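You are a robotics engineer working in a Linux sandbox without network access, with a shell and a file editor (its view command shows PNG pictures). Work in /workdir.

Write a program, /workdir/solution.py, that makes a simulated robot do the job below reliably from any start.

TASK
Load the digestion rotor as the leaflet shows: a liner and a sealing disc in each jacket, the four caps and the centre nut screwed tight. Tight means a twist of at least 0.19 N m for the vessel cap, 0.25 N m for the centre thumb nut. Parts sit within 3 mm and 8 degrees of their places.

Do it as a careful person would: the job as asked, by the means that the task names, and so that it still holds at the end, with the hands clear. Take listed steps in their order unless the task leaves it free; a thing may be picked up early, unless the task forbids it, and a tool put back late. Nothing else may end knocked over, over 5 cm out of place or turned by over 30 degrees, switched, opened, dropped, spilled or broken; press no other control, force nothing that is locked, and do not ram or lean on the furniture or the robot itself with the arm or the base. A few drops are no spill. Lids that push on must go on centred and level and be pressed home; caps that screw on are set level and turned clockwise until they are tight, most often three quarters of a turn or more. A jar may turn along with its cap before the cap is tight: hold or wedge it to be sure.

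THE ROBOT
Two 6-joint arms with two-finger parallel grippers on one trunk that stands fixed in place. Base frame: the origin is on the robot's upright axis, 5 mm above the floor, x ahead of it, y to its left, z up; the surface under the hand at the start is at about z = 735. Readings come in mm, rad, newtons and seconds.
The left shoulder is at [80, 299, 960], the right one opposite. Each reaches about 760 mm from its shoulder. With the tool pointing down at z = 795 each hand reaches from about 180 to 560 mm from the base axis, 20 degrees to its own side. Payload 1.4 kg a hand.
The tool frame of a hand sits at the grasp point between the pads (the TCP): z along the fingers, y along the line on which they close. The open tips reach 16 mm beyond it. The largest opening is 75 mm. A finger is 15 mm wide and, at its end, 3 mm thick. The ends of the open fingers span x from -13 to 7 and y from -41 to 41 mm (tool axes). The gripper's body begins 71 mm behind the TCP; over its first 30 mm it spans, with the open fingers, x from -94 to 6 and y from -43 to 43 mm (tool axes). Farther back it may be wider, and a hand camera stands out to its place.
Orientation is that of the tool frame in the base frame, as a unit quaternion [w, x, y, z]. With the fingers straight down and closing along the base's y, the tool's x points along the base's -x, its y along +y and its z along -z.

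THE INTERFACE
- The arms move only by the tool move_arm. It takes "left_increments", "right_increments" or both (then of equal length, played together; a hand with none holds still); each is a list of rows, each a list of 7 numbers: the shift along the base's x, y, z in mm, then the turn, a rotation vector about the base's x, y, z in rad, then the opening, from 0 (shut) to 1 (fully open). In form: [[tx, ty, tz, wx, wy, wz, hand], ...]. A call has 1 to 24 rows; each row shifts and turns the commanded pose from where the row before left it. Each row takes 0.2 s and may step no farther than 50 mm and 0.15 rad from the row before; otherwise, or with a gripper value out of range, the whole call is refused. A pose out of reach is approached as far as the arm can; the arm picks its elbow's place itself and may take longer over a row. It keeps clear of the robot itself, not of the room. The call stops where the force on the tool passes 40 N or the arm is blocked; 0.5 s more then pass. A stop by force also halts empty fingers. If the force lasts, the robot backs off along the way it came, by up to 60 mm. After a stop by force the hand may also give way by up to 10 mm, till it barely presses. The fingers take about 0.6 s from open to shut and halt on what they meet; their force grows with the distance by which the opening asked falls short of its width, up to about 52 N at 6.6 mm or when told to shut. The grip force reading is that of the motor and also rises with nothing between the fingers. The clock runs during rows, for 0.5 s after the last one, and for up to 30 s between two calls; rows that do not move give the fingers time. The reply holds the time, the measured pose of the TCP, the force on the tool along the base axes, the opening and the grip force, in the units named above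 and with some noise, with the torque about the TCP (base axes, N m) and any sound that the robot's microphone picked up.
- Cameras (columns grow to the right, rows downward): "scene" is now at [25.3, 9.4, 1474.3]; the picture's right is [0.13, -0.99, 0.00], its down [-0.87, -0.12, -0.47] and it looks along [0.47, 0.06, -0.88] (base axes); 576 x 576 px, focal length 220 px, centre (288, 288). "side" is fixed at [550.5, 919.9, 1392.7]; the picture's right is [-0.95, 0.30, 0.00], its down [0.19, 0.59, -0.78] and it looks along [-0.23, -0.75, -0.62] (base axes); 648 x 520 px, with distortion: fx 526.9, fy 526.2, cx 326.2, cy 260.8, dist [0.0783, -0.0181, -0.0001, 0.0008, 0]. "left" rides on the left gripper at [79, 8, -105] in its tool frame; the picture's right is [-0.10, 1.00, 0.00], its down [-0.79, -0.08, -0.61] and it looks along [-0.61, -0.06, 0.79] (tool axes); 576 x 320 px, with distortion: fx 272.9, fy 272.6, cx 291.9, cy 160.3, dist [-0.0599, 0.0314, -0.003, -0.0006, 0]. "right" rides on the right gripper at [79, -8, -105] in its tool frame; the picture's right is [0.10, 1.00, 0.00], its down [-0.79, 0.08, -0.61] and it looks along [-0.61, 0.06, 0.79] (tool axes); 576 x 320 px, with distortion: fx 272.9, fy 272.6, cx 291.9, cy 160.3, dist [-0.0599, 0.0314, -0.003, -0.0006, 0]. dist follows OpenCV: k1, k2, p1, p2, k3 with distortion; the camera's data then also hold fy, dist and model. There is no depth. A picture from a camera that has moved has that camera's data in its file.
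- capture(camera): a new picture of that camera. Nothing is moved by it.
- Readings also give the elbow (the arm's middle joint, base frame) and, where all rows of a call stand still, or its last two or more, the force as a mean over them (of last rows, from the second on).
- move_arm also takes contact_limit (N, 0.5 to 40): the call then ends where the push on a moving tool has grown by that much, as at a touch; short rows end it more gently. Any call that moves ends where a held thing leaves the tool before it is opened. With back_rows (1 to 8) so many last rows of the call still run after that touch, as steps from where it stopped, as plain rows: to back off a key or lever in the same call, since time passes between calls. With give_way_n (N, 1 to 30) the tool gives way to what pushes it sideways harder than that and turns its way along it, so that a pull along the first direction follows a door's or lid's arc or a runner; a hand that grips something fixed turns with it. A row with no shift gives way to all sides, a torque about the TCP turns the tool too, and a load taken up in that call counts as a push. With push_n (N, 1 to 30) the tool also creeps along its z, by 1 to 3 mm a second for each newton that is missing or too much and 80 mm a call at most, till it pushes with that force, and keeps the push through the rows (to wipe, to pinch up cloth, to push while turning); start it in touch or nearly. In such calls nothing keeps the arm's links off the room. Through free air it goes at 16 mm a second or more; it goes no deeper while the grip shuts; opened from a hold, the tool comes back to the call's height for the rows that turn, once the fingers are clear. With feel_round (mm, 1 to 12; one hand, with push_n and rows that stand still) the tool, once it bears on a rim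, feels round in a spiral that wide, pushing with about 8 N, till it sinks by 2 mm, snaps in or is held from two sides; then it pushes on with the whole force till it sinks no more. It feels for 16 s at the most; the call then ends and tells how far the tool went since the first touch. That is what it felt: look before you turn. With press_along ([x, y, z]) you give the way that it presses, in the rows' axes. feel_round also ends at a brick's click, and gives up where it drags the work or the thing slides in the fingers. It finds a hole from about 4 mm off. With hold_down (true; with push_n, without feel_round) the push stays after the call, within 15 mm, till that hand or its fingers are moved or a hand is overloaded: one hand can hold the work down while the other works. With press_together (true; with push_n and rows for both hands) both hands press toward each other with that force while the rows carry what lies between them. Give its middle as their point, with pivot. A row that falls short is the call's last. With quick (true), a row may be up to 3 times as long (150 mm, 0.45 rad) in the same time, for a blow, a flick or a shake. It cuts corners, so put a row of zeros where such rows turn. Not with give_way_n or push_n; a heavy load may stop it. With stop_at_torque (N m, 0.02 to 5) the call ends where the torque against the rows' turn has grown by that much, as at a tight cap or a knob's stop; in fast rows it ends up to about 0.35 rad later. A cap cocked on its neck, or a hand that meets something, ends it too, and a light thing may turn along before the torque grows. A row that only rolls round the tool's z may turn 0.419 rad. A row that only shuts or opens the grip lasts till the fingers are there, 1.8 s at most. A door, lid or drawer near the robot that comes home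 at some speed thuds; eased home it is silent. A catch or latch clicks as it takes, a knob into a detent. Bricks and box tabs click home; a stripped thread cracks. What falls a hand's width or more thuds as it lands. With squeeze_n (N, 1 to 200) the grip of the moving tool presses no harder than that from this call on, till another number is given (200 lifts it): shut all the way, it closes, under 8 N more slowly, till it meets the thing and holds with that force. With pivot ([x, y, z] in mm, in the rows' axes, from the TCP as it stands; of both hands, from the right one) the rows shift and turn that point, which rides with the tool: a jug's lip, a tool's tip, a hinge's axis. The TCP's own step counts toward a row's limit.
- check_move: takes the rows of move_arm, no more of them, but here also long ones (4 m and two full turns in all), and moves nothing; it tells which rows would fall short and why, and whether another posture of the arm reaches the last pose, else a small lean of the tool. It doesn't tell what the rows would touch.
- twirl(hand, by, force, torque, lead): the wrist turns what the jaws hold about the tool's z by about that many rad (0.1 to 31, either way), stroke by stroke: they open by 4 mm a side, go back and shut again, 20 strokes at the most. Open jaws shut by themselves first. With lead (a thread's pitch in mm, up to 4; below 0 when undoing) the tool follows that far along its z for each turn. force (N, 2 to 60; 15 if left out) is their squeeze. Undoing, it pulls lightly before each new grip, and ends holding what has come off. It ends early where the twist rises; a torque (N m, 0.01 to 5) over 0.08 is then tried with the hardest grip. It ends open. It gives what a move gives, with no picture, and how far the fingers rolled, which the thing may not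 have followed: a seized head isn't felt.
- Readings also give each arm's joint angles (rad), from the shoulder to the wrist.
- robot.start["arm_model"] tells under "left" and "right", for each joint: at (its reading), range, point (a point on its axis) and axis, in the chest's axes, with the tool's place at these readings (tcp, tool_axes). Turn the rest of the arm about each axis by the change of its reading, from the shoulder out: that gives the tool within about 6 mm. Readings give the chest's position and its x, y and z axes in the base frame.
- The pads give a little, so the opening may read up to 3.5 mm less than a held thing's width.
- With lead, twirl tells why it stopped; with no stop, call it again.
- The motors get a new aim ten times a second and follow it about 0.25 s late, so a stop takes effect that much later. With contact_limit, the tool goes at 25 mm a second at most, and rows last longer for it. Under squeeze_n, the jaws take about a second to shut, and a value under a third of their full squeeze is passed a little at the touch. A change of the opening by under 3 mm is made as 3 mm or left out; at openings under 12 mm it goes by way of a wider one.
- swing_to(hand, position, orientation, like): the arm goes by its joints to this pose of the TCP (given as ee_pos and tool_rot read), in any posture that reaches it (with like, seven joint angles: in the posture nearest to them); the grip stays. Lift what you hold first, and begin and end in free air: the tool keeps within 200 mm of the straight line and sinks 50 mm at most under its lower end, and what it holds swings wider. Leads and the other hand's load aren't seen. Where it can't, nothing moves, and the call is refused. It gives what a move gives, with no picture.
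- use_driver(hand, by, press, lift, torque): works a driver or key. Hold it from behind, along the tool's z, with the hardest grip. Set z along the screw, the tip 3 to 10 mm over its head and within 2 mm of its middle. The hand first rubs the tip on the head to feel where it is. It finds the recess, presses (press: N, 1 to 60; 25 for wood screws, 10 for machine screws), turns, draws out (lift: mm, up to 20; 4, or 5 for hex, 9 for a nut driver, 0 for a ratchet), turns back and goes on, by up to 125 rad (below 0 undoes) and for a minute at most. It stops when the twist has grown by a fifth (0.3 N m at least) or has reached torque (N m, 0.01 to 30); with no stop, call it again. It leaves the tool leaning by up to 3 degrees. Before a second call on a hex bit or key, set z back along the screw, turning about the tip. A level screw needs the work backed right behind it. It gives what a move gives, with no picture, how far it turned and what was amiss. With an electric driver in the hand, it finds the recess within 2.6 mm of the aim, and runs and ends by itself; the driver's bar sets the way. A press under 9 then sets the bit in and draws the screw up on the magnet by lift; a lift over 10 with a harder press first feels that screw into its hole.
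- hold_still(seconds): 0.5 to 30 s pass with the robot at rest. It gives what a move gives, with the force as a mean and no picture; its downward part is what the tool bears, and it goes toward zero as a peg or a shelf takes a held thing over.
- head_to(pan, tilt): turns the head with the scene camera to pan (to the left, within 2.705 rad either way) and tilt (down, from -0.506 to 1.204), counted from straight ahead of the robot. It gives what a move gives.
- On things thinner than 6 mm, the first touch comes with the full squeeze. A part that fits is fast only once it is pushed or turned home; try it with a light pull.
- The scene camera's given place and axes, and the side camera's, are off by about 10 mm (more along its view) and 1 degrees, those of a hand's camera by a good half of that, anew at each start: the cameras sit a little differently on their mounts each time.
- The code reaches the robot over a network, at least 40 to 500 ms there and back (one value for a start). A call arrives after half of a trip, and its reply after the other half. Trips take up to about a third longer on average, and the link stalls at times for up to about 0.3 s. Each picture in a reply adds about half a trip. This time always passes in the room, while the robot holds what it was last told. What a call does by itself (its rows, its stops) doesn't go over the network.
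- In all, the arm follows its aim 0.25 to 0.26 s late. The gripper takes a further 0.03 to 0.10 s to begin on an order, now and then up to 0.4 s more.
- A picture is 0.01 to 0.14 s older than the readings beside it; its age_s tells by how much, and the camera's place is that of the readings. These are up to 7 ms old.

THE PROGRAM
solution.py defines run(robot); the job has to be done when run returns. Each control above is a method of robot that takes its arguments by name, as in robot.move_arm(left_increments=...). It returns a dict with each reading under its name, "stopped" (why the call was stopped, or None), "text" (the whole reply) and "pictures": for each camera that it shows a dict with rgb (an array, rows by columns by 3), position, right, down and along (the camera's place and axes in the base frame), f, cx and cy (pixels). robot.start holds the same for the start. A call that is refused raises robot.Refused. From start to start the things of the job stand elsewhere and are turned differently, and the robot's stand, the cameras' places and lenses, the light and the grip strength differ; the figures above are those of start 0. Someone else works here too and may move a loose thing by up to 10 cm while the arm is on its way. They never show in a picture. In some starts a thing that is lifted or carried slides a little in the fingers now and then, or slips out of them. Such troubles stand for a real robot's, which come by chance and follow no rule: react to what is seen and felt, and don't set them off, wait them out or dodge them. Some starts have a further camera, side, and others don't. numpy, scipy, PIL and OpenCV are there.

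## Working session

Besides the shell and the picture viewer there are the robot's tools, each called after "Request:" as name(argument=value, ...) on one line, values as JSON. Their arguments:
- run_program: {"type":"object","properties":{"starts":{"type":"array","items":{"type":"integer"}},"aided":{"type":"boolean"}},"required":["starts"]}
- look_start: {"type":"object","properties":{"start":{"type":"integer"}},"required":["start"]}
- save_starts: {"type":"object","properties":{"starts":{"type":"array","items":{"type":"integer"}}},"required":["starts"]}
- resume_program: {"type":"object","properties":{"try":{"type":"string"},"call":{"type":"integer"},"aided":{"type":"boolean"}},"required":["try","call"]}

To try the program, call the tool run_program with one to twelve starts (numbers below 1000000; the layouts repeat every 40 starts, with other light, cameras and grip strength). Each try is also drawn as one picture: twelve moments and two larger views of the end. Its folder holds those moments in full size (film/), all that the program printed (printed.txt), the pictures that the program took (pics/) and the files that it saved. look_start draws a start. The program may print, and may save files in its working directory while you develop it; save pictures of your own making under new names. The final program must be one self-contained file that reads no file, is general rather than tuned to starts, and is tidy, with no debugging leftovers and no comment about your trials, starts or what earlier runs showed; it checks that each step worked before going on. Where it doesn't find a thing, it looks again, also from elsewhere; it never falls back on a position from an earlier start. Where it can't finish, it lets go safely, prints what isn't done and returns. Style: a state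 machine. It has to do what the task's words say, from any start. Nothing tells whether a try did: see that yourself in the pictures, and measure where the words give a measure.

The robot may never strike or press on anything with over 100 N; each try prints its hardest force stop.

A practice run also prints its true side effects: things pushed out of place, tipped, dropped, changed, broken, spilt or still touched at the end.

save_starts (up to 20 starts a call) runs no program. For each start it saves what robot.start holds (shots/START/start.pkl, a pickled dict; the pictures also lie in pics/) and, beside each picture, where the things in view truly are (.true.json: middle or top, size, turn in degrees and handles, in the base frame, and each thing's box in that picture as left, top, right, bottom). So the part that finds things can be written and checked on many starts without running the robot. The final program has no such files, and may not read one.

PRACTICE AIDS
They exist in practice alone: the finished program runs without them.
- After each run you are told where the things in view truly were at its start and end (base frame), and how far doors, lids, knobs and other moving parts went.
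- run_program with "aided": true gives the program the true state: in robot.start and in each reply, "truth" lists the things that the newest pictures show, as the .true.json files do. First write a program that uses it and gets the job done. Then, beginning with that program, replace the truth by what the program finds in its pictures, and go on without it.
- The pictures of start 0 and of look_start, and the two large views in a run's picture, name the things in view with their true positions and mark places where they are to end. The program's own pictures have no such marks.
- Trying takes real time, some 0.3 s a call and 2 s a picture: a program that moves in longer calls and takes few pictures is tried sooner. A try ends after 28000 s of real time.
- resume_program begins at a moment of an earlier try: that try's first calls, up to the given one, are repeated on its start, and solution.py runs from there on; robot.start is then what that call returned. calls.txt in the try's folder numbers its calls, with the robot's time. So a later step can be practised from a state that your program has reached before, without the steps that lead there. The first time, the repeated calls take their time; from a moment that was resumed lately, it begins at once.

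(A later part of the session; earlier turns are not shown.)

```bash
cd /workdir && cat src/50_world.py
```

```text
# ---------------------------------------------------------------- finding and tracking things

def read_angles(side, reply):
    """Joint readings, sharpened with the finer reading of the TCP's place."""
    joints, sign = reply[side + '_joint angles'], 1 if side == 'left' else -1
    q = np.array([-sign * joints[0], joints[1], joints[3], joints[4], sign * (joints[5] - PI / 2), sign * joints[6]])
    shifts = jacobian(q)[:3]
    error = reply[side + '_ee_pos'] - ARM_BASE[side] - forward(q)[0]
    return q + shifts.T @ np.linalg.solve(shifts @ shifts.T + EYE * 170.0 ** 2, error)


def workspace(step):
    """Points of the bench, in its frame, on which a part may stand."""
    spots = grid(np.arange(110, 860, step), np.arange(-860, 900, step), [0])
    return spots[np.hypot(spots[:, 0] - ARM_BASE['left'][0], abs(spots[:, 1]) - ARM_BASE['left'][1]) < 810]


def window(middle, reach, step):
    steps = np.arange(-(reach // step), reach // step + 1) * step
    return middle + grid(steps, steps, [0])


def extent(kind, cosine):
    """How far a part reaches from its middle in a direction that has this cosine with its axis."""
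    sine = math.sqrt(max(0.0, 1 - cosine ** 2))
    return max((z - kind.height / 2) * cosine + solid.radius * sine for solid in kind.solids for z in (solid.bottom, solid.top))


def leaning_pose(kind, angle, direction, height=0.0):
    """Foot and axes of a part that leans so with its lowest point at the height, from the spot under its middle."""
    R = rz(direction) @ ry(angle)
    return up(height + extent(kind, -R[2, 2])) - R[:, 2] * kind.height / 2, R


def resting_pose(kind, R):
    """The pose that a part settles in when it is let go with these axes."""
    angle = min((0, kind.lying, PI), key=lambda angle: abs(angle - lean(R)))
    return leaning_pose(kind, angle, bearing(R[:, 2 if angle == kind.lying else 0]))


def end_for_end(kind, p, R):
    return p + R[:, 2] * kind.height, R @ rx(PI)


def trial_poses(kind, stance):
    """The poses to try for a part that stands upright, has fallen over, or is propped up by something else."""
    directions = np.arange(24) * PI / 12
    if stance == STANDING:
        choices = []
    elif kind is SHIELD:
        choices = [(0, 0, 120), *grid(np.arange(1, 4) * 0.35, directions[::2], (5, 120))]
    elif stance == FALLEN:
        choices = [(PI, 0, 0), (PI, PI / 6, 0), *grid([kind.lying], directions, [0])]
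    else:
        choices = grid(np.arange(1, 8) * PI / 8, directions[::2], [4])
    return [leaning_pose(kind, *choice) for choice in [(0, 0, 10 * (stance == PROPPED)), *choices]]


STANDING, FALLEN, PROPPED = range(3)
Fit = namedtuple('Fit', 'support count means cov')


class World:
    """Where everything is, as far as the pictures have shown."""
    SOCKET_RIMS = np.vstack([np.vstack([circle(20.6, 32, 6), circle(23.8, 32, 6) @ rz(PI / 6)]) + socket
                             for socket in SOCKETS])

    def __init__(self, start):
        self.belief = belief = Belief()
        self.bench = Frame(belief, None, up(738), EYE, [0, 0, 10, 0, 0, 0])
        self.head = Frame(belief, None, np.zeros(3), EYE, np.zeros(6))
        self.tools = {side: Tool(belief, side, read_angles(side, start)) for side in SIDES}
        self.cameras = {'scene': Frame(belief, self.head, np.zeros(3), EYE, [10, 10, 16, .02, .02, .02])}
        for side, tool in self.tools.items():
            (p, R), (eye, axes) = forward(tool.q), picture_pose(start['pictures'][side])
            self.cameras[side] = Frame(belief, tool, (eye - ARM_BASE[side] - p) @ R, R.T @ axes, [7, 6, 8, .012, .012, .012])
        self.rotor = Thing(belief, ROTOR)
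        self.parts = []
        self.mounts_known = set()
        self.clutter = None
        self.bench_edges = None
        self.spots = workspace(2.7)     # where a part may be
        self.falls = {}                 # for the name of a kind, where a part of it may last have fallen
        self.dismissed = []             # kinds and places of finds that a closer look did not bear out

    def located(self):
        return [thing for thing in [self.rotor] + self.parts if thing.parent]

    def loose(self, kind):
        return [part for part in self.parts if part.parent is self.bench and part.kind is kind]

    def missing(self):
        """The kinds of which not all parts are located."""
        return [kind for kind in (SHIELD, JACKET, CAP, DISC, LINER, NUT)
                if sum(part.kind is kind for part in self.located()) < kind.count]

    def spare(self, kind):
        """A part of this kind that is not located."""
        for part in self.parts:
            if part.kind is kind and not part.parent:
                return part
        self.parts.append(Thing(self.belief, kind))
        return self.parts[-1]

    def view(self, name, picture):
        if name == 'scene':
            self.head.p, self.head.R = picture_pose(picture)
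        return View(picture, self.cameras[name], list(self.tools.values()), self.bench.p[2])

    def observe(self, name, picture):
        """Confirm and sharpen the places of the things in a picture, and forget those that are gone."""
        view, rotor, tool = self.view(name, picture), self.rotor, self.tools.get(name)
        if tool and tool.gap > 30 and all(part.parent is not tool for part in self.parts):
            self.fit_fingers(view)
        if rotor.parent is None or self.in_view(view, rotor) and self.confirm(view, rotor) is False:
            self.find_rotor(view)
        if tool and rotor in view.seen and not rotor.flats_known and all(part.parent is not rotor for part in self.parts):
            self.find_socket_flats(view)
        for part in sorted(self.parts, key=lambda part: norm(part.centre() - view.eye)):
            if part.parent in (self.bench, rotor, view.camera.parent) and self.in_view(view, part):
                there = self.confirm(view, part)
                if part.parent is self.bench and (there is False and self.gone(view, part) or self.absurd(part)):
                    part.parent = None
                    view.seen.discard(part)
        return view

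    def find_bench(self, view):
        """Find the bench top's four edges. Where the robot hides it, it may go on a little."""
        xs, ys, middle = np.arange(60, 1100, 4), np.arange(-960, 961, 4), self.rotor.p if self.rotor.parent else [520, 0, 0]
        cells = grid(xs, ys, [0]).reshape(len(xs), len(ys), 3)
        pixels = view.project(cells + self.bench.p)
        colours = view.sample(cv2.GaussianBlur(view.rgb, (0, 0), 1.2), pixels) + 6
        light, blueness = np.log(colours[..., 1]), np.log(colours[..., 2] / colours[..., 0])
        visible = ndimage.binary_erosion(view.sample(view.hidden, pixels, 1.0) < 0.5, iterations=4)
        plain = (abs(light - 4.75) < 0.35) & (abs(blueness - 0.2) < 0.1) & (ndimage.morphological_gradient(light, 5) < 0.13)
        plain = ndimage.binary_opening(plain, iterations=3)[visible]

        def plain_shares(angle):
            """The share of plain bench top in each strip, for strips across and along a direction."""
            strips = np.clip(np.rint((cells[visible] - middle) @ rz(angle) / 4).astype(int) + 250, 0, 500).T
            bands = abs(strips[1] - 250) < 110, abs(strips[0] - 265) < 60
            return np.array([(np.bincount(strip[band], plain[band], 501) + 2) / (np.bincount(strip[band], None, 501) + 4)
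                             for strip, band in zip(strips, bands)])

        angle = max(np.arange(-25, 26) * PI / 180, key=lambda angle: np.square(np.diff(plain_shares(angle))).sum())
        bare = plain_shares(angle) < [[0.2], [0.07]]
        bare[0, 210:291], bare[1, 125:376], bare[:, [0, -1]] = False, False, True
        self.bench_edges = middle, rz(angle), -4 * bare[:, 250::-1].argmax(1) - 6, 4 * bare[:, 250:].argmax(1) + 6
        hidden = view.sample(view.hidden, view.project(self.spots + self.bench.p), 1.0) > 0.5
        self.spots = self.spots[self.from_edge(self.spots) > np.where(hidden, -100, -10)]

    def from_edge(self, points):
        middle, axes, low, high = self.bench_edges
        local = ((points - middle) @ axes)[:, :2]
        return np.minimum(local - low, high - local).min(1)

    def plainly_shown(self, view, points):
        """Whether the view would show a part at each of these points."""
        pixels = view.project(points[:, None] + circle(15, 0, 6))
        return (view.sample(view.mask_of(self.located(), 1), pixels, 1.0) < 0.5).all(1) & self.near_enough(view, points)

    def near_enough(self, view, points):
        return (view.mm_per_pixel(points) < 1.7) | (view.camera.parent is self.head)

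    def in_view(self, view, thing):
        offset = thing.centre() - view.eye
        return (view.camera.parent is self.head or norm(offset) < 480) and offset @ view.axes[:, 2] > 0.45 * norm(offset)

    def showing(self, view, part):
        """How much of a part's colour the view shows at its place, and how much of that place is visible."""
        body, (p, R) = part.kind.body, part.pose()
        points = np.vstack([circle(0.7 * body.radius, z, 8) for z in np.linspace(body.bottom, body.top, 5)]) @ R.T + p
        nearer = [thing for thing in self.located()
                  if thing is not part and norm(thing.centre() - view.eye) < norm(part.centre() - view.eye)]
        return view.shows(body.colour, points, view.mask_of(nearer, 2))

    def gone(self, view, part):
        filled, visible = self.showing(view, part)
        return visible > 0.5 and filled < 0.2

    def dismissals(self, kind, place):
        return sum(other is kind and apart(spot, place) < 25 for other, spot in self.dismissed)

    def absurd(self, part):
        """Whether a part would be sunk into the bench or into another of its kind."""
        others = [other.centre() for other in self.located() if other is not part and other.kind is part.kind]
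        return part.centre()[2] < self.bench.p[2] or any(norm(other - part.centre()) < part.kind.radius for other in others)

    def doubt(self, view, thing):
        """Uncertainty in mm of a thing's place across the line of sight."""
        relative, centre = thing.motions() - view.camera.motions(), thing.centre()
        shift = relative[:3] + np.cross(relative[3:].T, centre).T
        across = np.cross(shift.T, unit(centre - view.eye)).T
        return math.sqrt(np.trace(across @ self.belief.cov @ across.T))

    def ends_match(self, view, disc):
        """From 1 if the view shows red where it should in the middle of a sealing disc, to 0 if the disc is turned over."""
        p, R = disc.pose()
        points = np.vstack([circle(5, z, 6) for z in (0, DISC.height)]) @ R.T + p
        pixels, red = view.project(points), cast(self.located(), view.eye, unit(points - view.eye))[1] == RED
        clear = 1 - view.sample(view.covered if disc.parent is view.camera.parent else view.hidden, pixels, 1.0)
        return float(ramp(np.mean(abs(view.sample(view.likeness[RED_IN_GLARE], pixels) - red) * clear), 0.6, 0.25))

    def fit(self, view, frame, shift=None, reaches=(6, 4, 2.5, 2)):
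        """Fit a thing or the fingers to a view, beginning with a shift. Leaves the belief as it was."""
        belief = self.belief
        prior, change, cov, outline = belief.means(), np.zeros(len(belief.cov)), belief.cov, None
        if shift is not None:
            middle, (p, R) = up((frame.kind.body.bottom + frame.kind.body.top) / 2), frame.pose()
            mark = Outline(view, frame, np.array([middle, middle]), None, None, None)
            mark.found, mark.normals, mark.trust = view.project(p + R @ middle + shift), np.eye(2), np.ones(2)
            for _ in range(2):
                change, _ = mark.correct(prior, change, math.inf)
        for count, reach in enumerate(reaches):
            if count % 2 == 0:
                outline = Outline.of_fingers(view, frame) if isinstance(frame, Tool) else \
                    Outline.of_thing(view, frame, self.located())
            if len(outline.points) < 16:
                break
            outline.search(reach)
            for tolerance in (reach, 0.55 * reach):
                change, cov = outline.correct(prior, change, tolerance)
        support = outline.support() if len(outline.points) >= 16 else 0.0
        support *= self.ends_match(view, frame) if isinstance(frame, Thing) and frame.kind is DISC else 1
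        fitted = Fit(support, len(outline.points), belief.means(), cov)
        self.adopt(view, prior, belief.cov)
        return fitted

    def adopt(self, view, means, cov):
        self.belief.cov = cov
        self.belief.set_means(means, np.zeros(len(cov)))
        view.eye, view.axes = view.camera.pose()

    def accept(self, view, thing, fitted):
        self.adopt(view, fitted.means, fitted.cov)
        thing.support, thing.seen_in = fitted.support, view
        close = view.camera.parent is not self.head and fitted.count > 30
        if thing.upright():
            thing.certain |= fitted.support > (0.68 if close else 0.9)
        else:
            likely = thing.kind.name in self.falls or self.showing(view, thing)[1] > 0.9
            thing.certain |= close and likely and fitted.support > 0.74

    def fit_fingers(self, view):
        """Learn how the camera sits on its hand from where it shows the fingers."""
        camera, tool = view.camera, view.camera.parent
        if tool.side not in self.mounts_known:
            outline = Outline.of_fingers(view, tool)
            placed, _, normals = Outline.trace(view, tool, outline.points, outline.tangents)
            dark = ramp(view.rgb.max(2), 105, 65)
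            for step, margin in ((2.5, 7), (0.7, 3)):
                shifts = step * grid(*[np.arange(-8, 9)] * 3)
                pixels = view.project(placed - (shifts @ tool.pose()[1].T)[:, None])
                inward = margin * normals * outline.darker[:, None]
                scores = (view.sample(dark, pixels + inward) - view.sample(dark, pixels - inward)).mean(1)
                camera.p = camera.p + shifts[np.argmax(scores - (norm(shifts) / 200) ** 2)]
                view.eye, view.axes = camera.pose()
        fitted = self.fit(view, tool, reaches=(3, 2) if tool.side in self.mounts_known else (8, 6, 4, 3, 2))
        if fitted.support > 0.6:
            self.adopt(view, fitted.means, fitted.cov)
            self.mounts_known.add(tool.side)
        view.mask_robot()

    def rotor_scores(self, view, spots, yaws):
        """How much it looks as if the rotor, with what it carries, stood on each spot at each yaw."""
        spots = (spots + self.bench.p)[:, None]
        plate, visible = view.shows(WHITE, spots + circle(82, 16, 24), view.hidden)
        plate = plate - view.shows(WHITE, spots + circle(100, 10, 24), view.hidden)[0]
        marks = [(NAVY, self.SOCKET_RIMS)]
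        for kind in (JACKET, CAP):
            cores = [part.p + circle(10, z, 4) for part in self.parts if part.parent is self.rotor and part.kind is kind
                     for z in (0.4 * kind.height, 0.8 * kind.height)]
            marks += [(kind.body.colour, np.vstack(cores))] if cores else []
        scores = [plate + np.mean([view.shows(colour, spots + points @ rz(yaw).T, view.hidden)[0]
                                   for colour, points in marks], 0) for yaw in yaws]
        return np.array(scores).T / 2 * ramp(visible, 0.1, 0.4)[:, None]

    def best_rotor_pose(self, view, spots, yaws):
        scores = self.rotor_scores(view, spots, yaws)
        spot, yaw = np.unravel_index(scores.argmax(), scores.shape)
        return scores.max(), spots[spot], yaws[yaw]

    def rough_shift(self, view, thing, outline):
        """Where a thing seems to be if its place is too unsure for its edges to be found at once."""
        doubt, scale = self.doubt(view, thing), view.mm_per_pixel(thing.centre())
        if thing.parent is not self.bench or doubt < 1.5 * scale:
            return None
        step = max(1.5 * scale, doubt / 7)
        shifts = window(np.zeros(3), min(3.5 * doubt + 4, 80), step)
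        if thing is self.rotor and doubt > 5:
            scores = self.rotor_scores(view, thing.p + shifts, [bearing(thing.R[:, 0])])[:, 0]
        else:
            scores = outline.scan(shifts, step / scale)
        return shifts[np.argmax(scores - 0.01 * (norm(shifts) / doubt) ** 2)]

    def confirm(self, view, thing):
        """Look for a thing at or near its place. True if it is there, False if not, None if the place is hidden."""
        outline = Outline.of_thing(view, thing, self.located())
        if len(outline.points) < 20:
            return None
        if thing.parent is view.camera.parent:
            drift, pivot = np.array([.5, .06, .5, .003, .012, .003]), GRIP_POINT
        else:
            drift, pivot = np.array([.3, .3, 0, 0, 0, .004]) * (thing.parent is self.bench), None
        cov, fits = self.belief.cov, []
        for scale in (1, 20):
            self.belief.cov = cov.copy()
            thing.loosen(scale * drift, pivot)
            fits.append(self.fit(view, thing, self.rough_shift(view, thing, outline),
                                 (6, 4, 2.5, 2) if scale == 1 else (12, 9, 6, 4, 2.5, 2)))
            if fits[0].support > 0.75 or not drift.any():
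                break
        self.belief.cov = cov
        best = fits[-1] if fits[-1].support > max(0.6, fits[0].support + 0.12) else fits[0]
        if best.support > 0.5:
            self.accept(view, thing, best)
        return best.support > 0.5

    def try_poses(self, view, thing, parent, poses, sigma, needed, pivot=None):
        """Fit a thing from several poses, the likeliest first, and keep the best if it has the needed support."""
        belief = self.belief
        former, means, cov = thing.parent, belief.means(), belief.cov

        def fit_from(p, R):
            belief.cov = cov.copy()
            thing.put(parent, p, R, sigma, pivot)
            return self.fit(view, thing, reaches=(9, 6, 4, 3, 2.5, 2)[2 * (view.camera.parent is self.head):])

        def merit(fitted):
            return fitted.support * min(1, fitted.count / 22)

        fits = [fit_from(*pose) for pose in poses]
        best = fits[np.argmax([merit(fitted) - 0.008 * rank for rank, fitted in enumerate(fits)])]
        p, R = best.means[belief.members.index(thing)]
        if parent is self.bench and lean(R) > 0.7 and merit(best) > 0.4:
            slid = [(p + slide * thing.kind.height * R[:, 2], R) for slide in (-0.07, 0.07)]
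            best = max([best] + [fit_from(*pose) for pose in slid + [end_for_end(thing.kind, *pose) for pose in slid]], key=merit)
        if merit(best) < needed:
            thing.parent = former
            self.adopt(view, means, cov)
            return False
        self.accept(view, thing, best)
        return True

    def find_rotor(self, view):
        rotor = self.rotor
        yaw = bearing(rotor.R[:, 0]) if rotor.parent else 0.0
        spots = window(rotor.p, 150, 7) if rotor.parent else workspace(8)
        spots = spots[np.argsort(-self.rotor_scores(view, spots, [yaw])[:, 0])[:40]]
        _, spot, yaw = self.best_rotor_pose(view, spots, yaw + np.arange(-18, 18) * PI / 36)
        score, spot, yaw = self.best_rotor_pose(view, window(spot, 8, 2), yaw + np.arange(-3, 4) * PI / 120)
        if rotor.parent:
            turned = wrap(yaw - bearing(rotor.R[:, 0]), PI / 2)
            nearest = bearing(rotor.R[:, 0]) + turned
            trials = [([nearest], 0.58), ([nearest - PI / 2 * np.sign(turned)], 0.75)]
        else:
            trials = [([yaw, yaw + PI / 2], 0.5)]
        for yaws, needed in trials if score > 0.25 else []:
            if self.try_poses(view, rotor, self.bench, [(spot, rz(yaw)) for yaw in yaws], [30, 30, 0, 0, 0, .2], needed):
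                break

    def find_socket_flats(self, view):
        """The sockets' places repeat with each quarter turn of the rotor, their flats do not."""
        rotor, scores = self.rotor, []
        for _ in range(2):
            rotor.R = rotor.R @ rz(PI / 2)
            outline = Outline.of_thing(view, rotor, self.located())
            rims = (outline.colours == NAVY).any(1)
            outline.search(3)
            scores.append(np.sum((outline.trust * np.exp(-0.5 * (outline.misses() / 0.7) ** 2))[rims]) / (rims.sum() + 30))
        if scores[0] > scores[1]:
            rotor.R = rotor.R @ rz(PI / 2)
        rotor.flats_known = abs(scores[0] - scores[1]) > 0.12

    def find_missing(self, view):
        for stance in (STANDING, FALLEN, PROPPED) if view else ():
            for kind in self.missing():
                wanted = stance != (FALLEN if kind is SHIELD else STANDING if kind.name in self.falls else PROPPED)
                while wanted and kind in self.missing() and self.find_part(view, kind, stance):
                    pass

    def find_part(self, view, kind, stance):
        """Search the view for one more part of a kind."""
        body, from_head, propped = kind.body, view.camera.parent is self.head, stance == PROPPED
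        alike = {BLUE: (BLUE, NAVY), RED_RIMMED: (RED,)}.get(body.colour, (body.colour,))
        mask = view.mask_of([other for other in self.located()
                             if not propped or any(solid.colour in alike for solid in other.kind.solids)], 1)
        level = (body.bottom + body.top) / 2 if stance == STANDING else min(17, kind.height / 2)
        middles = self.spots + self.bench.p + up(level)
        near = self.near_enough(view, middles)
        spots = self.spots[near][view.shows(body.colour, middles[near, None] + circle(0.8 * body.radius, 0, 5), mask)[0] > 0.3]
        taken = [(other.centre(), other.kind.radius + kind.radius - 8) for other in self.located()
                 if other.parent is self.bench and not propped]
        taken += [(place, 20) for _, place in self.dismissed if self.dismissals(kind, place) >= (1 if from_head else 3)]
        for place, radius in taken:
            spots = spots[norm(spots[:, :2] - place[:2]) > radius]
        spots, poses = spots[::len(spots) // 6000 + 1], trial_poses(kind, stance)
        sights = spots + self.bench.p + up(level) - view.eye
        slants = propped * sights / sights[:, 2:] * [1, 1, 0]
        feet = [spots + foot + slants * (foot[2] + R[2, 2] * kind.height / 2 - level) for foot, R in poses]
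        scores = np.array([view.match(kind, self.bench.p + places, R[:, 2], mask) for places, (_, R) in zip(feet, poses)]).T
        sigma = [20, 20, 20, .3, .3, .3] if propped else [20, 20, .2, .003, .003, .3]
        remote = norm((spots - self.falls.get(kind.name, spots))[:, :2]) / 800
        for _ in range(8):
            if not scores.size or scores.max() < 0.25:
                break
            likeliest = np.argmax(np.where(scores.max(1) < 0.25, -math.inf, scores.max(1) - remote))
            here = np.flatnonzero(norm(spots - spots[likeliest]) < kind.radius + 15)
            local = scores[here]
            ranked = [k for k in np.argsort(-local.max(0))[:5 + 5 * propped] if k > 1 and local[:, k].max() > local.max() - 0.15]
            ranked = [0, 1][:len(poses)] + ranked
            guesses = [(feet[k][here[local[:, k].argmax()]], poses[k][1]) for k in ranked]
            part = self.spare(kind)
            part.flats_known = part.certain = False
            needed = 0.68 + 0.08 * propped + 0.3 * max(0.0, 0.6 - local.max())
            if self.try_poses(view, part, self.bench, guesses, sigma, needed) and not self.absurd(part):
                part.certain &= stance == STANDING
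                return True
            scores[here], part.parent = 0, None
        return False

    def find_ends(self, view, part):
        """Turn a loose part end for end if a close view bears out more of its outline so. True if it is turned."""
        belief, pose, fits = self.belief, part.mean(), []
        cov, lying = belief.cov, part.lying()
        for (p, R), step in itertools.product((pose, end_for_end(part.kind, *pose)), (-1, 0, 1)):
            part.p, part.R = (p + 0.06 * step * part.kind.height * R[:, 2], R) if lying else (p, R @ rz(step * PI / 9))
            belief.cov = cov.copy()
            part.loosen([3, 3, 0, 0, 0, .05], part.centre() - self.bench.p)
            fits.append(self.fit(view, part))
        (part.p, part.R), belief.cov = pose, cov
        par = 0.75 if lying else 0.35
        best = np.argmax([fitted.count * (fitted.support - par) - 2 * (rank > 2) for rank, fitted in enumerate(fits)])
        if best > 2:
            self.accept(view, part, fits[best])
        return best > 2

    def find_held(self, view, part):
        """Find a part in the fingers, where it may have slid or swung. False if it is not seen where it should be."""
        if part in view.seen or len(Outline.of_thing(view, part, self.located()).points) < 22:
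            return True
        down = -part.parent.pose()[1][2]
        poses = [(GRIP_POINT + ry(angle) @ (part.p - GRIP_POINT) + slide * down, ry(angle) @ part.R)
                 for angle in sorted(np.arange(-4, 5) * 0.2, key=abs) for slide in (0, 8)]
        return self.try_poses(view, part, part.parent, poses, [6, .4, 6, .02, .15, .02], 0.6, GRIP_POINT)

    def find_seated(self, view, part, base, foot, R):
        """Find a part in its seat or caught above it."""
        heights = np.arange(0, part.kind.entry - part.kind.seat + 8, 5)
        return self.try_poses(view, part, base, [(foot + up(height), R) for height in heights], [.7, .7, 4, .06, .06, .05], 0.55)

    def find_flats(self, view, jacket):
        """Find how a jacket's six-sided foot is turned about its axis, if the view shows its lower edge."""
        R, scores, angles = jacket.R, [], np.arange(30) * PI / 90
        for angle in angles:
            jacket.R = R @ rz(angle)
            outline = Outline.of_thing(view, jacket, self.located())
            if np.sum(outline.points[:, 2] < 1) < 8:
                break
            outline.search(2)
            scores.append(np.mean((outline.trust * np.exp(-0.5 * (outline.misses() / 0.7) ** 2))[outline.points[:, 2] < 19]))
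        jacket.R = R
        if len(scores) == len(angles) and max(scores) > 0.3:
            jacket.R = R @ rz(angles[np.argmax(ndimage.gaussian_filter1d(scores, 1.5, mode='wrap'))])
            jacket.flats_known = True
```

```bash
cd /workdir && cat src/10_geometry.py src/20_belief.py src/30_things.py
```

```text
"""Load a digestion rotor: jackets, liners, sealing discs, caps, shield and centre nut.

Lengths are in mm and angles in rad. One Kalman filter holds the places of all things together
with the errors of both arms and all cameras; it is fed with the outlines seen in each picture.
A state machine (class Job) surveys the bench, then fetches, seats and checks one part at a time.
"""
import itertools
import math
from collections import Counter, namedtuple

import cv2
import numpy as np
from scipy import ndimage
from scipy.spatial.distance import cdist
from scipy.spatial.transform import Rotation

PI = math.pi
EYE = np.eye(3)
SIDES = ('left', 'right')


# ---------------------------------------------------------------- geometry

def rotm(vector):
    return cv2.Rodrigues(np.asarray(vector, float))[0]


def rotv(matrix):
    return Rotation.from_matrix(matrix).as_rotvec()


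def rx(angle):
    c, s = math.cos(angle), math.sin(angle)
    return np.array([[1, 0, 0], [0, c, -s], [0, s, c]])


def ry(angle):
    c, s = math.cos(angle), math.sin(angle)
    return np.array([[c, 0, s], [0, 1, 0], [-s, 0, c]])


def rz(angle):
    c, s = math.cos(angle), math.sin(angle)
    return np.array([[c, -s, 0], [s, c, 0], [0, 0, 1]])


def up(height):
    return np.array([0.0, 0.0, height])


def norm(vector):
    return np.sqrt(np.sum(np.square(vector), axis=-1))


def unit(vector):
    return vector / (norm(vector)[..., None] + 1e-12)


def apart(a, b):
    """Level distance between two points."""
    return math.hypot(a[0] - b[0], a[1] - b[1])


def bearing(vector):
    return math.atan2(vector[1], vector[0])


def wrap(angle, period=2 * PI):
    return (angle + period / 2) % period - period / 2


def lean(R):
    """Angle between a frame's z axis and the vertical."""
    return math.acos(max(-1.0, min(1.0, R[2, 2])))


def swing(a, b):
    """The least rotation that turns one direction into another."""
    axis = np.cross(a, b)
    return rotm(unit(axis) * math.atan2(norm(axis), a @ b))


def circle(radius, z, count):
    angles = np.arange(count) * 2 * PI / count
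    return np.c_[radius * np.cos(angles), radius * np.sin(angles), np.full(count, float(z))]


def grid(*axes):
    return np.stack(np.meshgrid(*axes, indexing='ij'), -1).reshape(-1, len(axes)).astype(float)


def box_points(low, high, step):
    points = grid(*[np.linspace(a, b, math.ceil((b - a) / step) + 1) for a, b in zip(low, high)])
    return points[((points == low) | (points == high)).any(1)]


# ---------------------------------------------------------------- the robot's build

DOWN = np.diag([-1.0, 1.0, -1.0])
ARM_BASE = {'left': np.array([60.0, 300.0, 960.0]), 'right': np.array([60.0, -300.0, 960.0])}
UPPER_ARM, FOREARM, FOREARM_BEND, WRIST_LINK = 264.0, math.hypot(245, 60), math.atan2(60, 245), 74.0
WRIST_TO_TCP = np.array([44.0, 0.0, 166.3])
JOINT_LOW = np.array([-2.58, -1.535, 0.40, -1.535, -1.535, -2.059])
JOINT_HIGH = np.array([2.58, 2.059, 3.054, 1.535, 1.535, 2.059])
FULL_GAP = 75.0
GRIP_POINT = np.array([1.5, 0.0, 10.5])
BODY_COLUMNS = ((0, 0, 60, 1500), (65, 300, 66, 1010), (65, -300, 66, 1010))     # x, y, radius and top
CHEST_PLATE = (np.array([-150.0, -445.0, 795.0]), np.array([170.0, 445.0, 860.0]))
SLANT = 0.6     # of the way out from under the chest plate


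def above(point, height):
    """The point so far over another; near the chest plate, the way up slants away from it."""
    x, y, _ = CHEST_PLATE[1] + 45 - abs(point)
    return point + [max(0.0, min(x, y, SLANT * height)), 0, height]


def from_plate(points):
    """By how much the nearest of these points clears the chest plate on its way up."""
    points = points + np.maximum(0, CHEST_PLATE[0][2] - points[:, 2:]) * [SLANT, 0, 0]
    return (abs(points) - CHEST_PLATE[1]).max(1).min()


def tool_axes(yaw, tilt, bank=0.0):
    """Fingers down and closing across the yaw, pointing forward by the tilt and to the left by the bank."""
    return rz(yaw) @ rx(bank) @ ry(-tilt) @ DOWN


def tool_yaw(R):
    return math.atan2(-R[0, 1], R[1, 1])


def link_ends(q):
    """Shoulder, elbow and the two wrist joints, from the arm's base."""
    swing, shoulder, elbow, wrist = q[:4]
    c, s, r, h = math.cos(swing), math.sin(swing), 20.0, 0.0
    points = [(r * c, r * s, h)]
    for length, angle in ((UPPER_ARM, shoulder), (FOREARM, shoulder + elbow - FOREARM_BEND),
                          (WRIST_LINK, shoulder + elbow + wrist)):
        r, h = r + length * math.sin(angle), h + length * math.cos(angle)
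        points.append((r * c, r * s, h))
    return np.array(points)


def forward(q):
    """Pose of the TCP from the arm's base."""
    R = rz(q[0]) @ ry(q[1] + q[2] + q[3] - PI) @ rx(q[4]) @ rz(q[5]) @ DOWN
    return link_ends(q)[3] + R @ WRIST_TO_TCP, R


def inverse(p, R):
    """Joint angles for a pose of the TCP from the arm's base, or None beyond the reach."""
    wrist = p - R @ WRIST_TO_TCP
    swing = bearing(wrist)
    M = rz(-swing) @ R @ DOWN
    pitch = math.atan2(M[0, 2], M[2, 2])
    r = math.hypot(wrist[0], wrist[1]) - 20 + WRIST_LINK * math.sin(pitch)
    h = wrist[2] + WRIST_LINK * math.cos(pitch)
    cosine = (r * r + h * h - UPPER_ARM ** 2 - FOREARM ** 2) / (2 * UPPER_ARM * FOREARM)
    if abs(cosine) > 1:
        return None
    bend = math.acos(cosine)
    shoulder = math.atan2(r, h) - math.atan2(FOREARM * math.sin(bend), UPPER_ARM + FOREARM * cosine)
    elbow = bend + FOREARM_BEND
    return np.array([swing, shoulder, elbow, pitch + PI - shoulder - elbow,
                     -math.asin(max(-1.0, min(1.0, M[1, 2]))), math.atan2(M[1, 0], M[1, 1])])


def jacobian(q):
    """Shift and turn of the TCP for a turn of each joint."""
    p, R = forward(q)
    columns = []
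    for step in 1e-5 * np.eye(6):
        p1, R1 = forward(q + step)
        turn = R1 @ R.T
        columns.append(np.r_[p1 - p, turn[2, 1], turn[0, 2], turn[1, 0]] / 1e-5)
    return np.array(columns).T


def joint_margin(q):
    return -1.0 if q is None else float(min((q - JOINT_LOW).min(), (JOINT_HIGH - q).min()))


def gravity_load(q):
    """Each joint's load from the arm's weight, scaled by how far that joint gives."""
    pitch = q[1] + q[2] + q[3] - PI
    wrist = -(99 + 60 * math.cos(q[4])) * math.sin(pitch)
    elbow = wrist + 2.4 * FOREARM * math.sin(q[1] + q[2] - FOREARM_BEND)
    shoulder = elbow + 3.6 * UPPER_ARM * math.sin(q[1])
    return np.array([0, shoulder, elbow, 4 * wrist, -240 * math.sin(q[4]) * math.cos(pitch), 0]) * 9.81e-3


def finger_points():
    points = []
    for z in np.r_[np.linspace(16, -55, 14), -62, -70]:
        rise = min(1.0, (16 - z) / 71)
        front, thick = -4 - 90 * rise, 3 + 22 * rise
        for x in np.linspace(front, 7, int((7 - front) / 6) + 2):
            points += [(x, 2 * rise, z), (x, thick, z)]
        for y in np.arange(2 * rise + 5, thick - 1, 5):
            points += [(front, y, z), (7, y, z)]
    return np.array(points)


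FINGER = finger_points()
GRIPPER_BODY = np.vstack([box_points((-94, -43, -85), (6, 43, -66), 9),
                          box_points((-88, -30, -200), (-14, 30, -85), 15),
                          box_points((-14, -12, -116), (75, 12, -107), 12),
                          box_points((72, -22, -132), (103, 22, -100), 12),
                          box_points((-80, -95, -200), (-8, 95, -136), 24)])
OPEN_TIPS = grid((-13, 7), (-41, 41), (16, -25))      # the robot keeps these clear of itself, whatever the opening
WRIST_MOTOR = box_points((35, -30, -30), (100, 30, 45), 16)
FINGER_BACK = np.array([(7, 0, 17), (7, 3, 17), (7, 7, -12), (7, 24, -52), (7, 24, -75), (7, 0, -75)], float)
FINGER_INSIDE = np.array([(7, 0, 17), (-6, 0, 17), (-19, 0, 0), (-45, 0, -36), (-90, 0, -60), (7, 0, -75)], float)
FINGER_OUTLINES = (((7, 2.3, 12), (7, 6.6, -12), 1), ((7, 7.4, -14), (7, 21.4, -48), 1),
                   ((-8.2, 0, 12), (-18, 0, 0), -1), ((-20.8, 0, -4), (-33.5, 0, -24), -1))


def hand_points(gap):
    """Points on the surface of the gripper, in the tool frame."""
    finger = FINGER + [0, gap / 2, 0]
    return np.vstack([finger, finger * [1, -1, 1], GRIPPER_BODY])


def with_wrist(shape, q):
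    """Points in the tool frame, and those on the motor that stands out from the wrist."""
    return np.vstack([shape, WRIST_MOTOR @ (rx(q[4]) @ rz(q[5]) @ DOWN) - WRIST_TO_TCP])


# ---------------------------------------------------------------- what is believed

class Belief:
    """The joint covariance of all uncertain frames; each frame keeps its own mean."""

    def __init__(self):
        self.cov = np.zeros((0, 0))
        self.members = []

    def enrol(self, member, sigma):
        first = len(self.cov)
        self.cov = np.pad(self.cov, (0, len(sigma)))
        self.cov[first:, first:] = np.diag(np.square(sigma))
        self.members.append(member)
        return slice(first, first + len(sigma))

    def means(self):
        return [member.mean() for member in self.members]

    def set_means(self, means, change):
        for member, mean in zip(self.members, means):
            member.set_mean(mean, change[member.slot])


class Frame:
    """An uncertain rigid pose within a parent frame."""

    def __init__(self, belief, parent, p, R, sigma):
        self.belief, self.parent, self.p, self.R = belief, parent, np.array(p, float), R
        self.slot = belief.enrol(self, sigma)

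    def parent_pose(self):
        return self.parent.pose() if self.parent else (np.zeros(3), EYE)

    def pose(self):
        p, R = self.parent_pose()
        return p + R @ self.p, R @ self.R

    def mean(self):
        return self.p, self.R

    def set_mean(self, mean, change):
        self.p, self.R = mean[0] + change[:3], rotm(change[3:]) @ mean[1]

    def own_motions(self):
        return np.eye(6)

    def motions(self):
        """How the frame shifts at the world's origin and turns with each number of the belief."""
        total = self.parent.motions() if self.parent else np.zeros((6, len(self.belief.cov)))
        axes, own = self.parent_pose()[1], self.own_motions()
        turn = axes @ own[3:]
        total[:, self.slot] = np.vstack([axes @ own[:3] + np.cross(self.pose()[0], turn.T).T, turn])
        return total

    def loosen(self, sigma, pivot=None):
        """Allow for a shift, and a turn about the pivot, both in the parent's axes."""
        spread = np.diag(np.array(sigma, float))
        if pivot is not None:
            spread[:3, 3:] = np.cross(spread[3:, 3:].T, self.p - pivot).T
        self.belief.cov[self.slot, self.slot] += spread @ spread.T

    def put(self, parent, p, R, sigma, pivot=None):
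        """Start afresh from a pose within a parent."""
        self.parent, self.p, self.R = parent, np.array(p, float), R
        self.belief.cov[self.slot, :] = 0
        self.belief.cov[:, self.slot] = 0
        self.loosen(sigma, pivot)

    def pose_in(self, other):
        (p, R), (origin, axes) = self.pose(), other.pose()
        return (p - origin) @ axes, axes.T @ R


class Tool(Frame):
    """The true TCP. Each joint is off its reading by an offset, sag, play, an error at full stretch and a local remainder.

    The wrist's offsets hardly shift the TCP of a hand that points down, unless the arm is stretched."""
    SIGMA = np.array([[8, 10, 10, 50, 50, 50], [0, 1.2, 1.5, 2.5, 3, 0], [1.5, .8, .8, 1, 1, 1],
                      [20, 6, 8, 15, 0, 0], [1, 1, 1.2, 2.5, 2.5, 2.5]]) * 1e-3
    USUAL = np.pad([[0, .6, .5, 2, 3.5, 0], [-2.5, -1, -.5, -.5, -1, -.6]], ((1, 2), (0, 0))) * 1e-3
    LEVERS = -jacobian(np.array([0, 0, PI / 2, PI / 2, 0, 0]))[:3, 3:]

    def __init__(self, belief, side, q):
        self.side, self.errors, self.q, self.play, self.gap = side, self.USUAL.copy(), q, np.zeros(6), FULL_GAP
        base = Frame(belief, None, ARM_BASE[side], EYE, [3, 3, 3, .006, .009, .003])
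        super().__init__(belief, base, *forward(q), self.SIGMA.ravel())
        self.move(q, self.play)
        self.barred = []    # joint angles that the arm was stopped from reaching

    def stretch(self, q):
        """The share of the shift from the wrist's offsets that shows in this posture."""
        outward = abs(self.shift[0] * math.cos(q[0]) + self.shift[1] * math.sin(q[0]))
        return max(0.0, 1 - 44 * math.sin((q[2] - FOREARM_BEND) / 2) / max(outward, 5.0))

    def causes(self, q, play):
        return np.array([np.ones(6), gravity_load(q), play, np.full(6, self.stretch(q)), np.ones(6)])

    def true_angles(self, q, play):
        return q + (self.errors * self.causes(q, play)).sum(0)

    def true_pose(self, q, play):
        p, R = forward(self.true_angles(q, play))
        return p + (1 - self.stretch(q)) * self.shift, R

    def move(self, q, play):
        """Take new readings; the local remainder fades as the arm goes elsewhere."""
        kept = math.exp(-norm(q - self.q) / 1.5)
        rest = slice(self.slot.stop - 6, self.slot.stop)
        self.belief.cov[rest, :] *= kept
        self.belief.cov[:, rest] *= kept
        self.belief.cov[rest, rest] += np.diag((1 - kept ** 2) * self.SIGMA[-1] ** 2)
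        self.q, self.play = q, play
        self.set_mean(self.errors * [[1], [1], [1], [1], [kept]], np.zeros(self.SIGMA.size))

    def mean(self):
        return self.errors

    def set_mean(self, mean, change):
        self.errors = mean + change.reshape(-1, 6)
        self.shift = self.LEVERS @ self.errors[0, 3:]
        self.p, self.R = self.true_pose(self.q, self.play)

    def own_motions(self):
        joints = jacobian(self.true_angles(self.q, self.play))
        motions = np.hstack([joints * cause for cause in self.causes(self.q, self.play)])
        motions[:3, 3:6] += (1 - self.stretch(self.q)) * self.LEVERS
        return motions

    def trouble_at(self, q):
        """About how often the arm was stopped on its way to such joint angles."""
        return sum(math.exp(-(norm(q - barred) / 0.3) ** 2) for barred in self.barred)

    def pose_at(self, q):
        """Where the TCP would truly be at these readings."""
        (origin, axes), (p, R) = self.parent_pose(), self.true_pose(q, np.zeros(6))
        return origin + axes @ p, axes @ R

    def solve(self, p, R):
        """The readings at which the TCP truly has this pose, or None."""
        (origin, axes), stretch = self.parent_pose(), 0.0
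        for _ in range(12):
            angles = inverse((p - origin) @ axes - (1 - stretch) * self.shift, axes.T @ R)
            if angles is None:
                return None
            q = angles - self.errors[0] - stretch * self.errors[3]
            q += angles - self.true_angles(q, np.zeros(6))
            stretch, before = self.stretch(q), stretch
            if abs(stretch - before) < 0.003:
                return q
        return None


# ---------------------------------------------------------------- the things of the job

OTHER, WHITE, OCHRE, RED, BLUE, NAVY, BLACK, STEEL, RED_RIMMED, RED_IN_GLARE = range(10)
END, WALL, BORE = range(3)
HEX_NORMALS = circle(1, 0, 6)[:3, :2]


class Solid:
    """A round or six-sided prism along z. The bevels are those of its foot, its top and its bore's mouth."""

    def __init__(self, colour, radius, bottom, top, bore=0.0, bevels=(0, 0, 0), six_sided=False, at=(0, 0)):
        self.colour, self.radius, self.bottom, self.top = colour, radius, bottom, top
        self.bore, self.six_sided, self.at = bore, six_sided, np.array([at[0], at[1], 0.0])
        if six_sided:
            outward, slide = np.repeat(circle(1, 0, 6), 6, 0), np.tile(np.linspace(-.45, .45, 6), 6)[:, None]
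        else:
            outward, slide = circle(1, 0, 72 if radius > 40 else 28 if radius > 11 else 12), 0
        along = np.cross(up(1), outward)
        rims = [(radius, bottom, 1, -1, bevels[0]), (radius, top, 1, 1, bevels[1])]
        rims += [(bore, bottom, -1, -1, 0), (bore, top, -1, 1, bevels[2])] if bore else []
        self.corners = np.vstack([r * (outward + slide * along) + up(z) for r, z, _, _, _ in rims])
        self.wall_cuts = np.vstack([bevel * out * outward for _, _, out, _, bevel in rims])
        self.end_cuts = np.repeat([up(bevel * end) for _, _, _, end, bevel in rims], len(outward), 0)
        self.tangents = np.tile(along, (len(rims), 1))

    def crossing(self, eye, rays, radius):
        """Where rays enter and leave the endless prism of this radius."""
        if self.six_sided:
            start, rate = HEX_NORMALS @ eye[:2], rays[:, :2] @ HEX_NORMALS.T + 1e-12
            a, b = (-radius - start) / rate, (radius - start) / rate
            return np.minimum(a, b).max(1), np.maximum(a, b).min(1)
        a, b = rays[:, 0] ** 2 + rays[:, 1] ** 2 + 1e-12, rays[:, :2] @ eye[:2]
        square = b * b - a * (eye[:2] @ eye[:2] - radius ** 2)
        root = np.sqrt(np.maximum(square, 0))
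        return np.where(square > 0, (-b - root) / a, np.inf), np.where(square > 0, (root - b) / a, -np.inf)

    def hit(self, eye, rays):
        """Distance along each ray and the face that it meets."""
        eye = eye - self.at
        a, b = (self.bottom - eye[2]) / (rays[:, 2] + 1e-12), (self.top - eye[2]) / (rays[:, 2] + 1e-12)
        near, far = np.minimum(a, b), np.maximum(a, b)
        enter, leave = self.crossing(eye, rays, self.radius)
        distance, face = np.maximum(near, enter), np.where(enter > near, WALL, END)
        if self.bore:
            bore_enter, bore_leave = self.crossing(eye, rays, self.bore)
            within = (bore_enter < distance) & (distance < bore_leave)
            distance, face = np.where(within, bore_leave, distance), np.where(within, BORE, face)
        return np.where((distance < np.minimum(far, leave)) & (distance > 0), distance, np.inf), face

    def outline(self, eye):
        """Points on the rims and sides as seen from the eye, without and with the bevels, and their tangents."""
        eye = eye - self.at
        facing_wall, facing_end = (((eye - self.corners) * cuts).sum(1) for cuts in (self.wall_cuts, self.end_cuts))
        on_end = (facing_wall * facing_end < 0) & (abs(facing_wall) > abs(facing_end))
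        rims = self.corners - np.where(on_end[:, None], self.wall_cuts, self.end_cuts)
        if self.six_sided:
            angles, radius = (np.arange(6) + .5) * PI / 3, self.radius / math.cos(PI / 6)
        else:
            half = math.acos(min(1.0, self.radius / max(1e-6, math.hypot(eye[0], eye[1]))))
            angles, radius = bearing(eye) + np.array([-half, half]), self.radius
        count = int(np.clip((self.top - self.bottom) / 3, 2, 14))
        angle, z = grid(angles, self.bottom + (self.top - self.bottom) * (np.arange(count) + .5) / count).T
        sides = np.c_[radius * np.cos(angle), radius * np.sin(angle), z]
        return (np.vstack([self.corners, sides]) + self.at, np.vstack([rims, sides]) + self.at,
                np.vstack([self.tangents, np.tile(up(1), (len(z), 1))]))


SOCKETS = np.array([(39.0, 39.0, 0), (-39.0, 39.0, 0), (-39.0, -39.0, 0), (39.0, -39.0, 0)])
ROTOR_SOLIDS = [Solid(WHITE, 88, 3.6, 16, 0, (0, 2, 0)), Solid(WHITE, 10.1, 16, 124.8), Solid(STEEL, 4.5, 124.8, 161.3)] + \
               [Solid(NAVY, 23, 16, 31.8, 17.9, (0, 0, 2), True, socket) for socket in SOCKETS]

# body: the prism that a search looks for; grip and width: where the fingers take the part;
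# entry and seat: height of its foot over the bench where it first meets its place, and where it rests;
# lying: how far its axis leans when it lies on its side.
Kind = namedtuple('Kind', 'name count height radius body solids grip width entry seat lying', defaults=(PI / 2,))
ROTOR = Kind('rotor', 1, 162, 88, ROTOR_SOLIDS[0], ROTOR_SOLIDS, 0, 0, 0, 0)
JACKET = Kind('jacket', 4, 80, 20, Solid(OCHRE, 19, 0, 80),
              [Solid(OCHRE, 17.7, 0, 17.8, six_sided=True), Solid(OCHRE, 18.75, 17.8, 80, 14.6, (0, 0, 1.2))],
              70, 36.5, 32, 16)
LINER = Kind('liner', 4, 72, 17.3, Solid(WHITE, 14.8, 0, 72),
             [Solid(WHITE, 14.55, 0, 62, 11.45, (0.6, 0, 0)), Solid(WHITE, 17.3, 62, 72, 11.45, (0, 0.2, 1.4)),
              Solid(WHITE, 11.5, 0, 4)], 68, 33, 96, 34, 1.52)
DISC = Kind('sealing disc', 4, 18, 16.5, Solid(RED_RIMMED, 16.5, 9.5, 18),
            [Solid(WHITE, 11.3, 0, 9.5, 0, (1.4, 0, 0)), Solid(RED, 16.5, 9.5, 18, 0, (0, 0.6, 0))],
            17, 31.7, 106, 96.5, 0.98)
CAP = Kind('cap', 4, 38, 24.5, Solid(BLUE, 24, 0, 38),
           [Solid(BLUE, 24.35, 0, 38, 18.5, (1.4, 1.9, 0)), Solid(BLUE, 20, 31, 37.9)], 31, 47.5, 114.5, 94)
SHIELD = Kind('shield', 1, 24, 76, Solid(OCHRE, 76, 0, 6),
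              [Solid(OCHRE, 76, 0, 6.2, 0, (0, 0.5, 0)), Solid(WHITE, 19.1, 6.2, 24.2, 5.25, (0, 0.7, 0.4))],
              16, 37.2, 162, 125)
NUT = Kind('centre nut', 1, 24, 19, Solid(BLACK, 19, 6, 24),
           [Solid(BLACK, 8, 0, 6, 5.1), Solid(BLACK, 19, 6, 24, 5.1, (0, 0.6, 0.2))], 15, 36.5, 162, 157)
LEAFLET_ORDER = (JACKET, LINER, DISC, CAP, SHIELD, NUT)


class Thing(Frame):
    """The rotor or a part. Its parent is the bench, the thing that it sits on or the tool that holds it."""

    def __init__(self, belief, kind):
        super().__init__(belief, None, np.zeros(3), EYE, np.zeros(6))
        self.kind = kind
        self.support = 0.0      # share of its outline that the last picture of it confirmed
        self.certain = False    # seen too well to be something else
        self.flats_known = False

    def centre(self):
        p, R = self.pose()
        return p + R[:, 2] * self.kind.height / 2

    def bound(self):
        return math.hypot(self.kind.radius, self.kind.height / 2) + 1

    def rides_on(self, base):
        return self is base or isinstance(self.parent, Thing) and self.parent.rides_on(base)

    def upright(self):
        return lean(self.pose()[1]) < 0.3

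    def lying(self):
        return abs(self.pose()[1][2, 2]) < 0.7

    def perched(self):
        """Whether a loose part stands on the rotor or on its load."""
        return self.upright() and self.p[2] > 14


def cast(things, eye, rays):
    """For each ray the distance, colour and face of what it meets first."""
    nearest, colour, face = np.full(len(rays), np.inf), np.full(len(rays), OTHER), np.full(len(rays), END)
    for thing in things:
        offset = thing.centre() - eye
        close = np.flatnonzero(offset @ offset - (rays @ offset) ** 2 < thing.bound() ** 2)
        if not len(close):
            continue
        p, R = thing.pose()
        local_eye, local_rays = (eye - p) @ R, rays[close] @ R
        for solid in thing.kind.solids:
            distance, met = solid.hit(local_eye, local_rays)
            first = distance < nearest[close]
            index = close[first]
            nearest[index], colour[index], face[index] = distance[first], solid.colour, met[first]
    return nearest, colour, face
```

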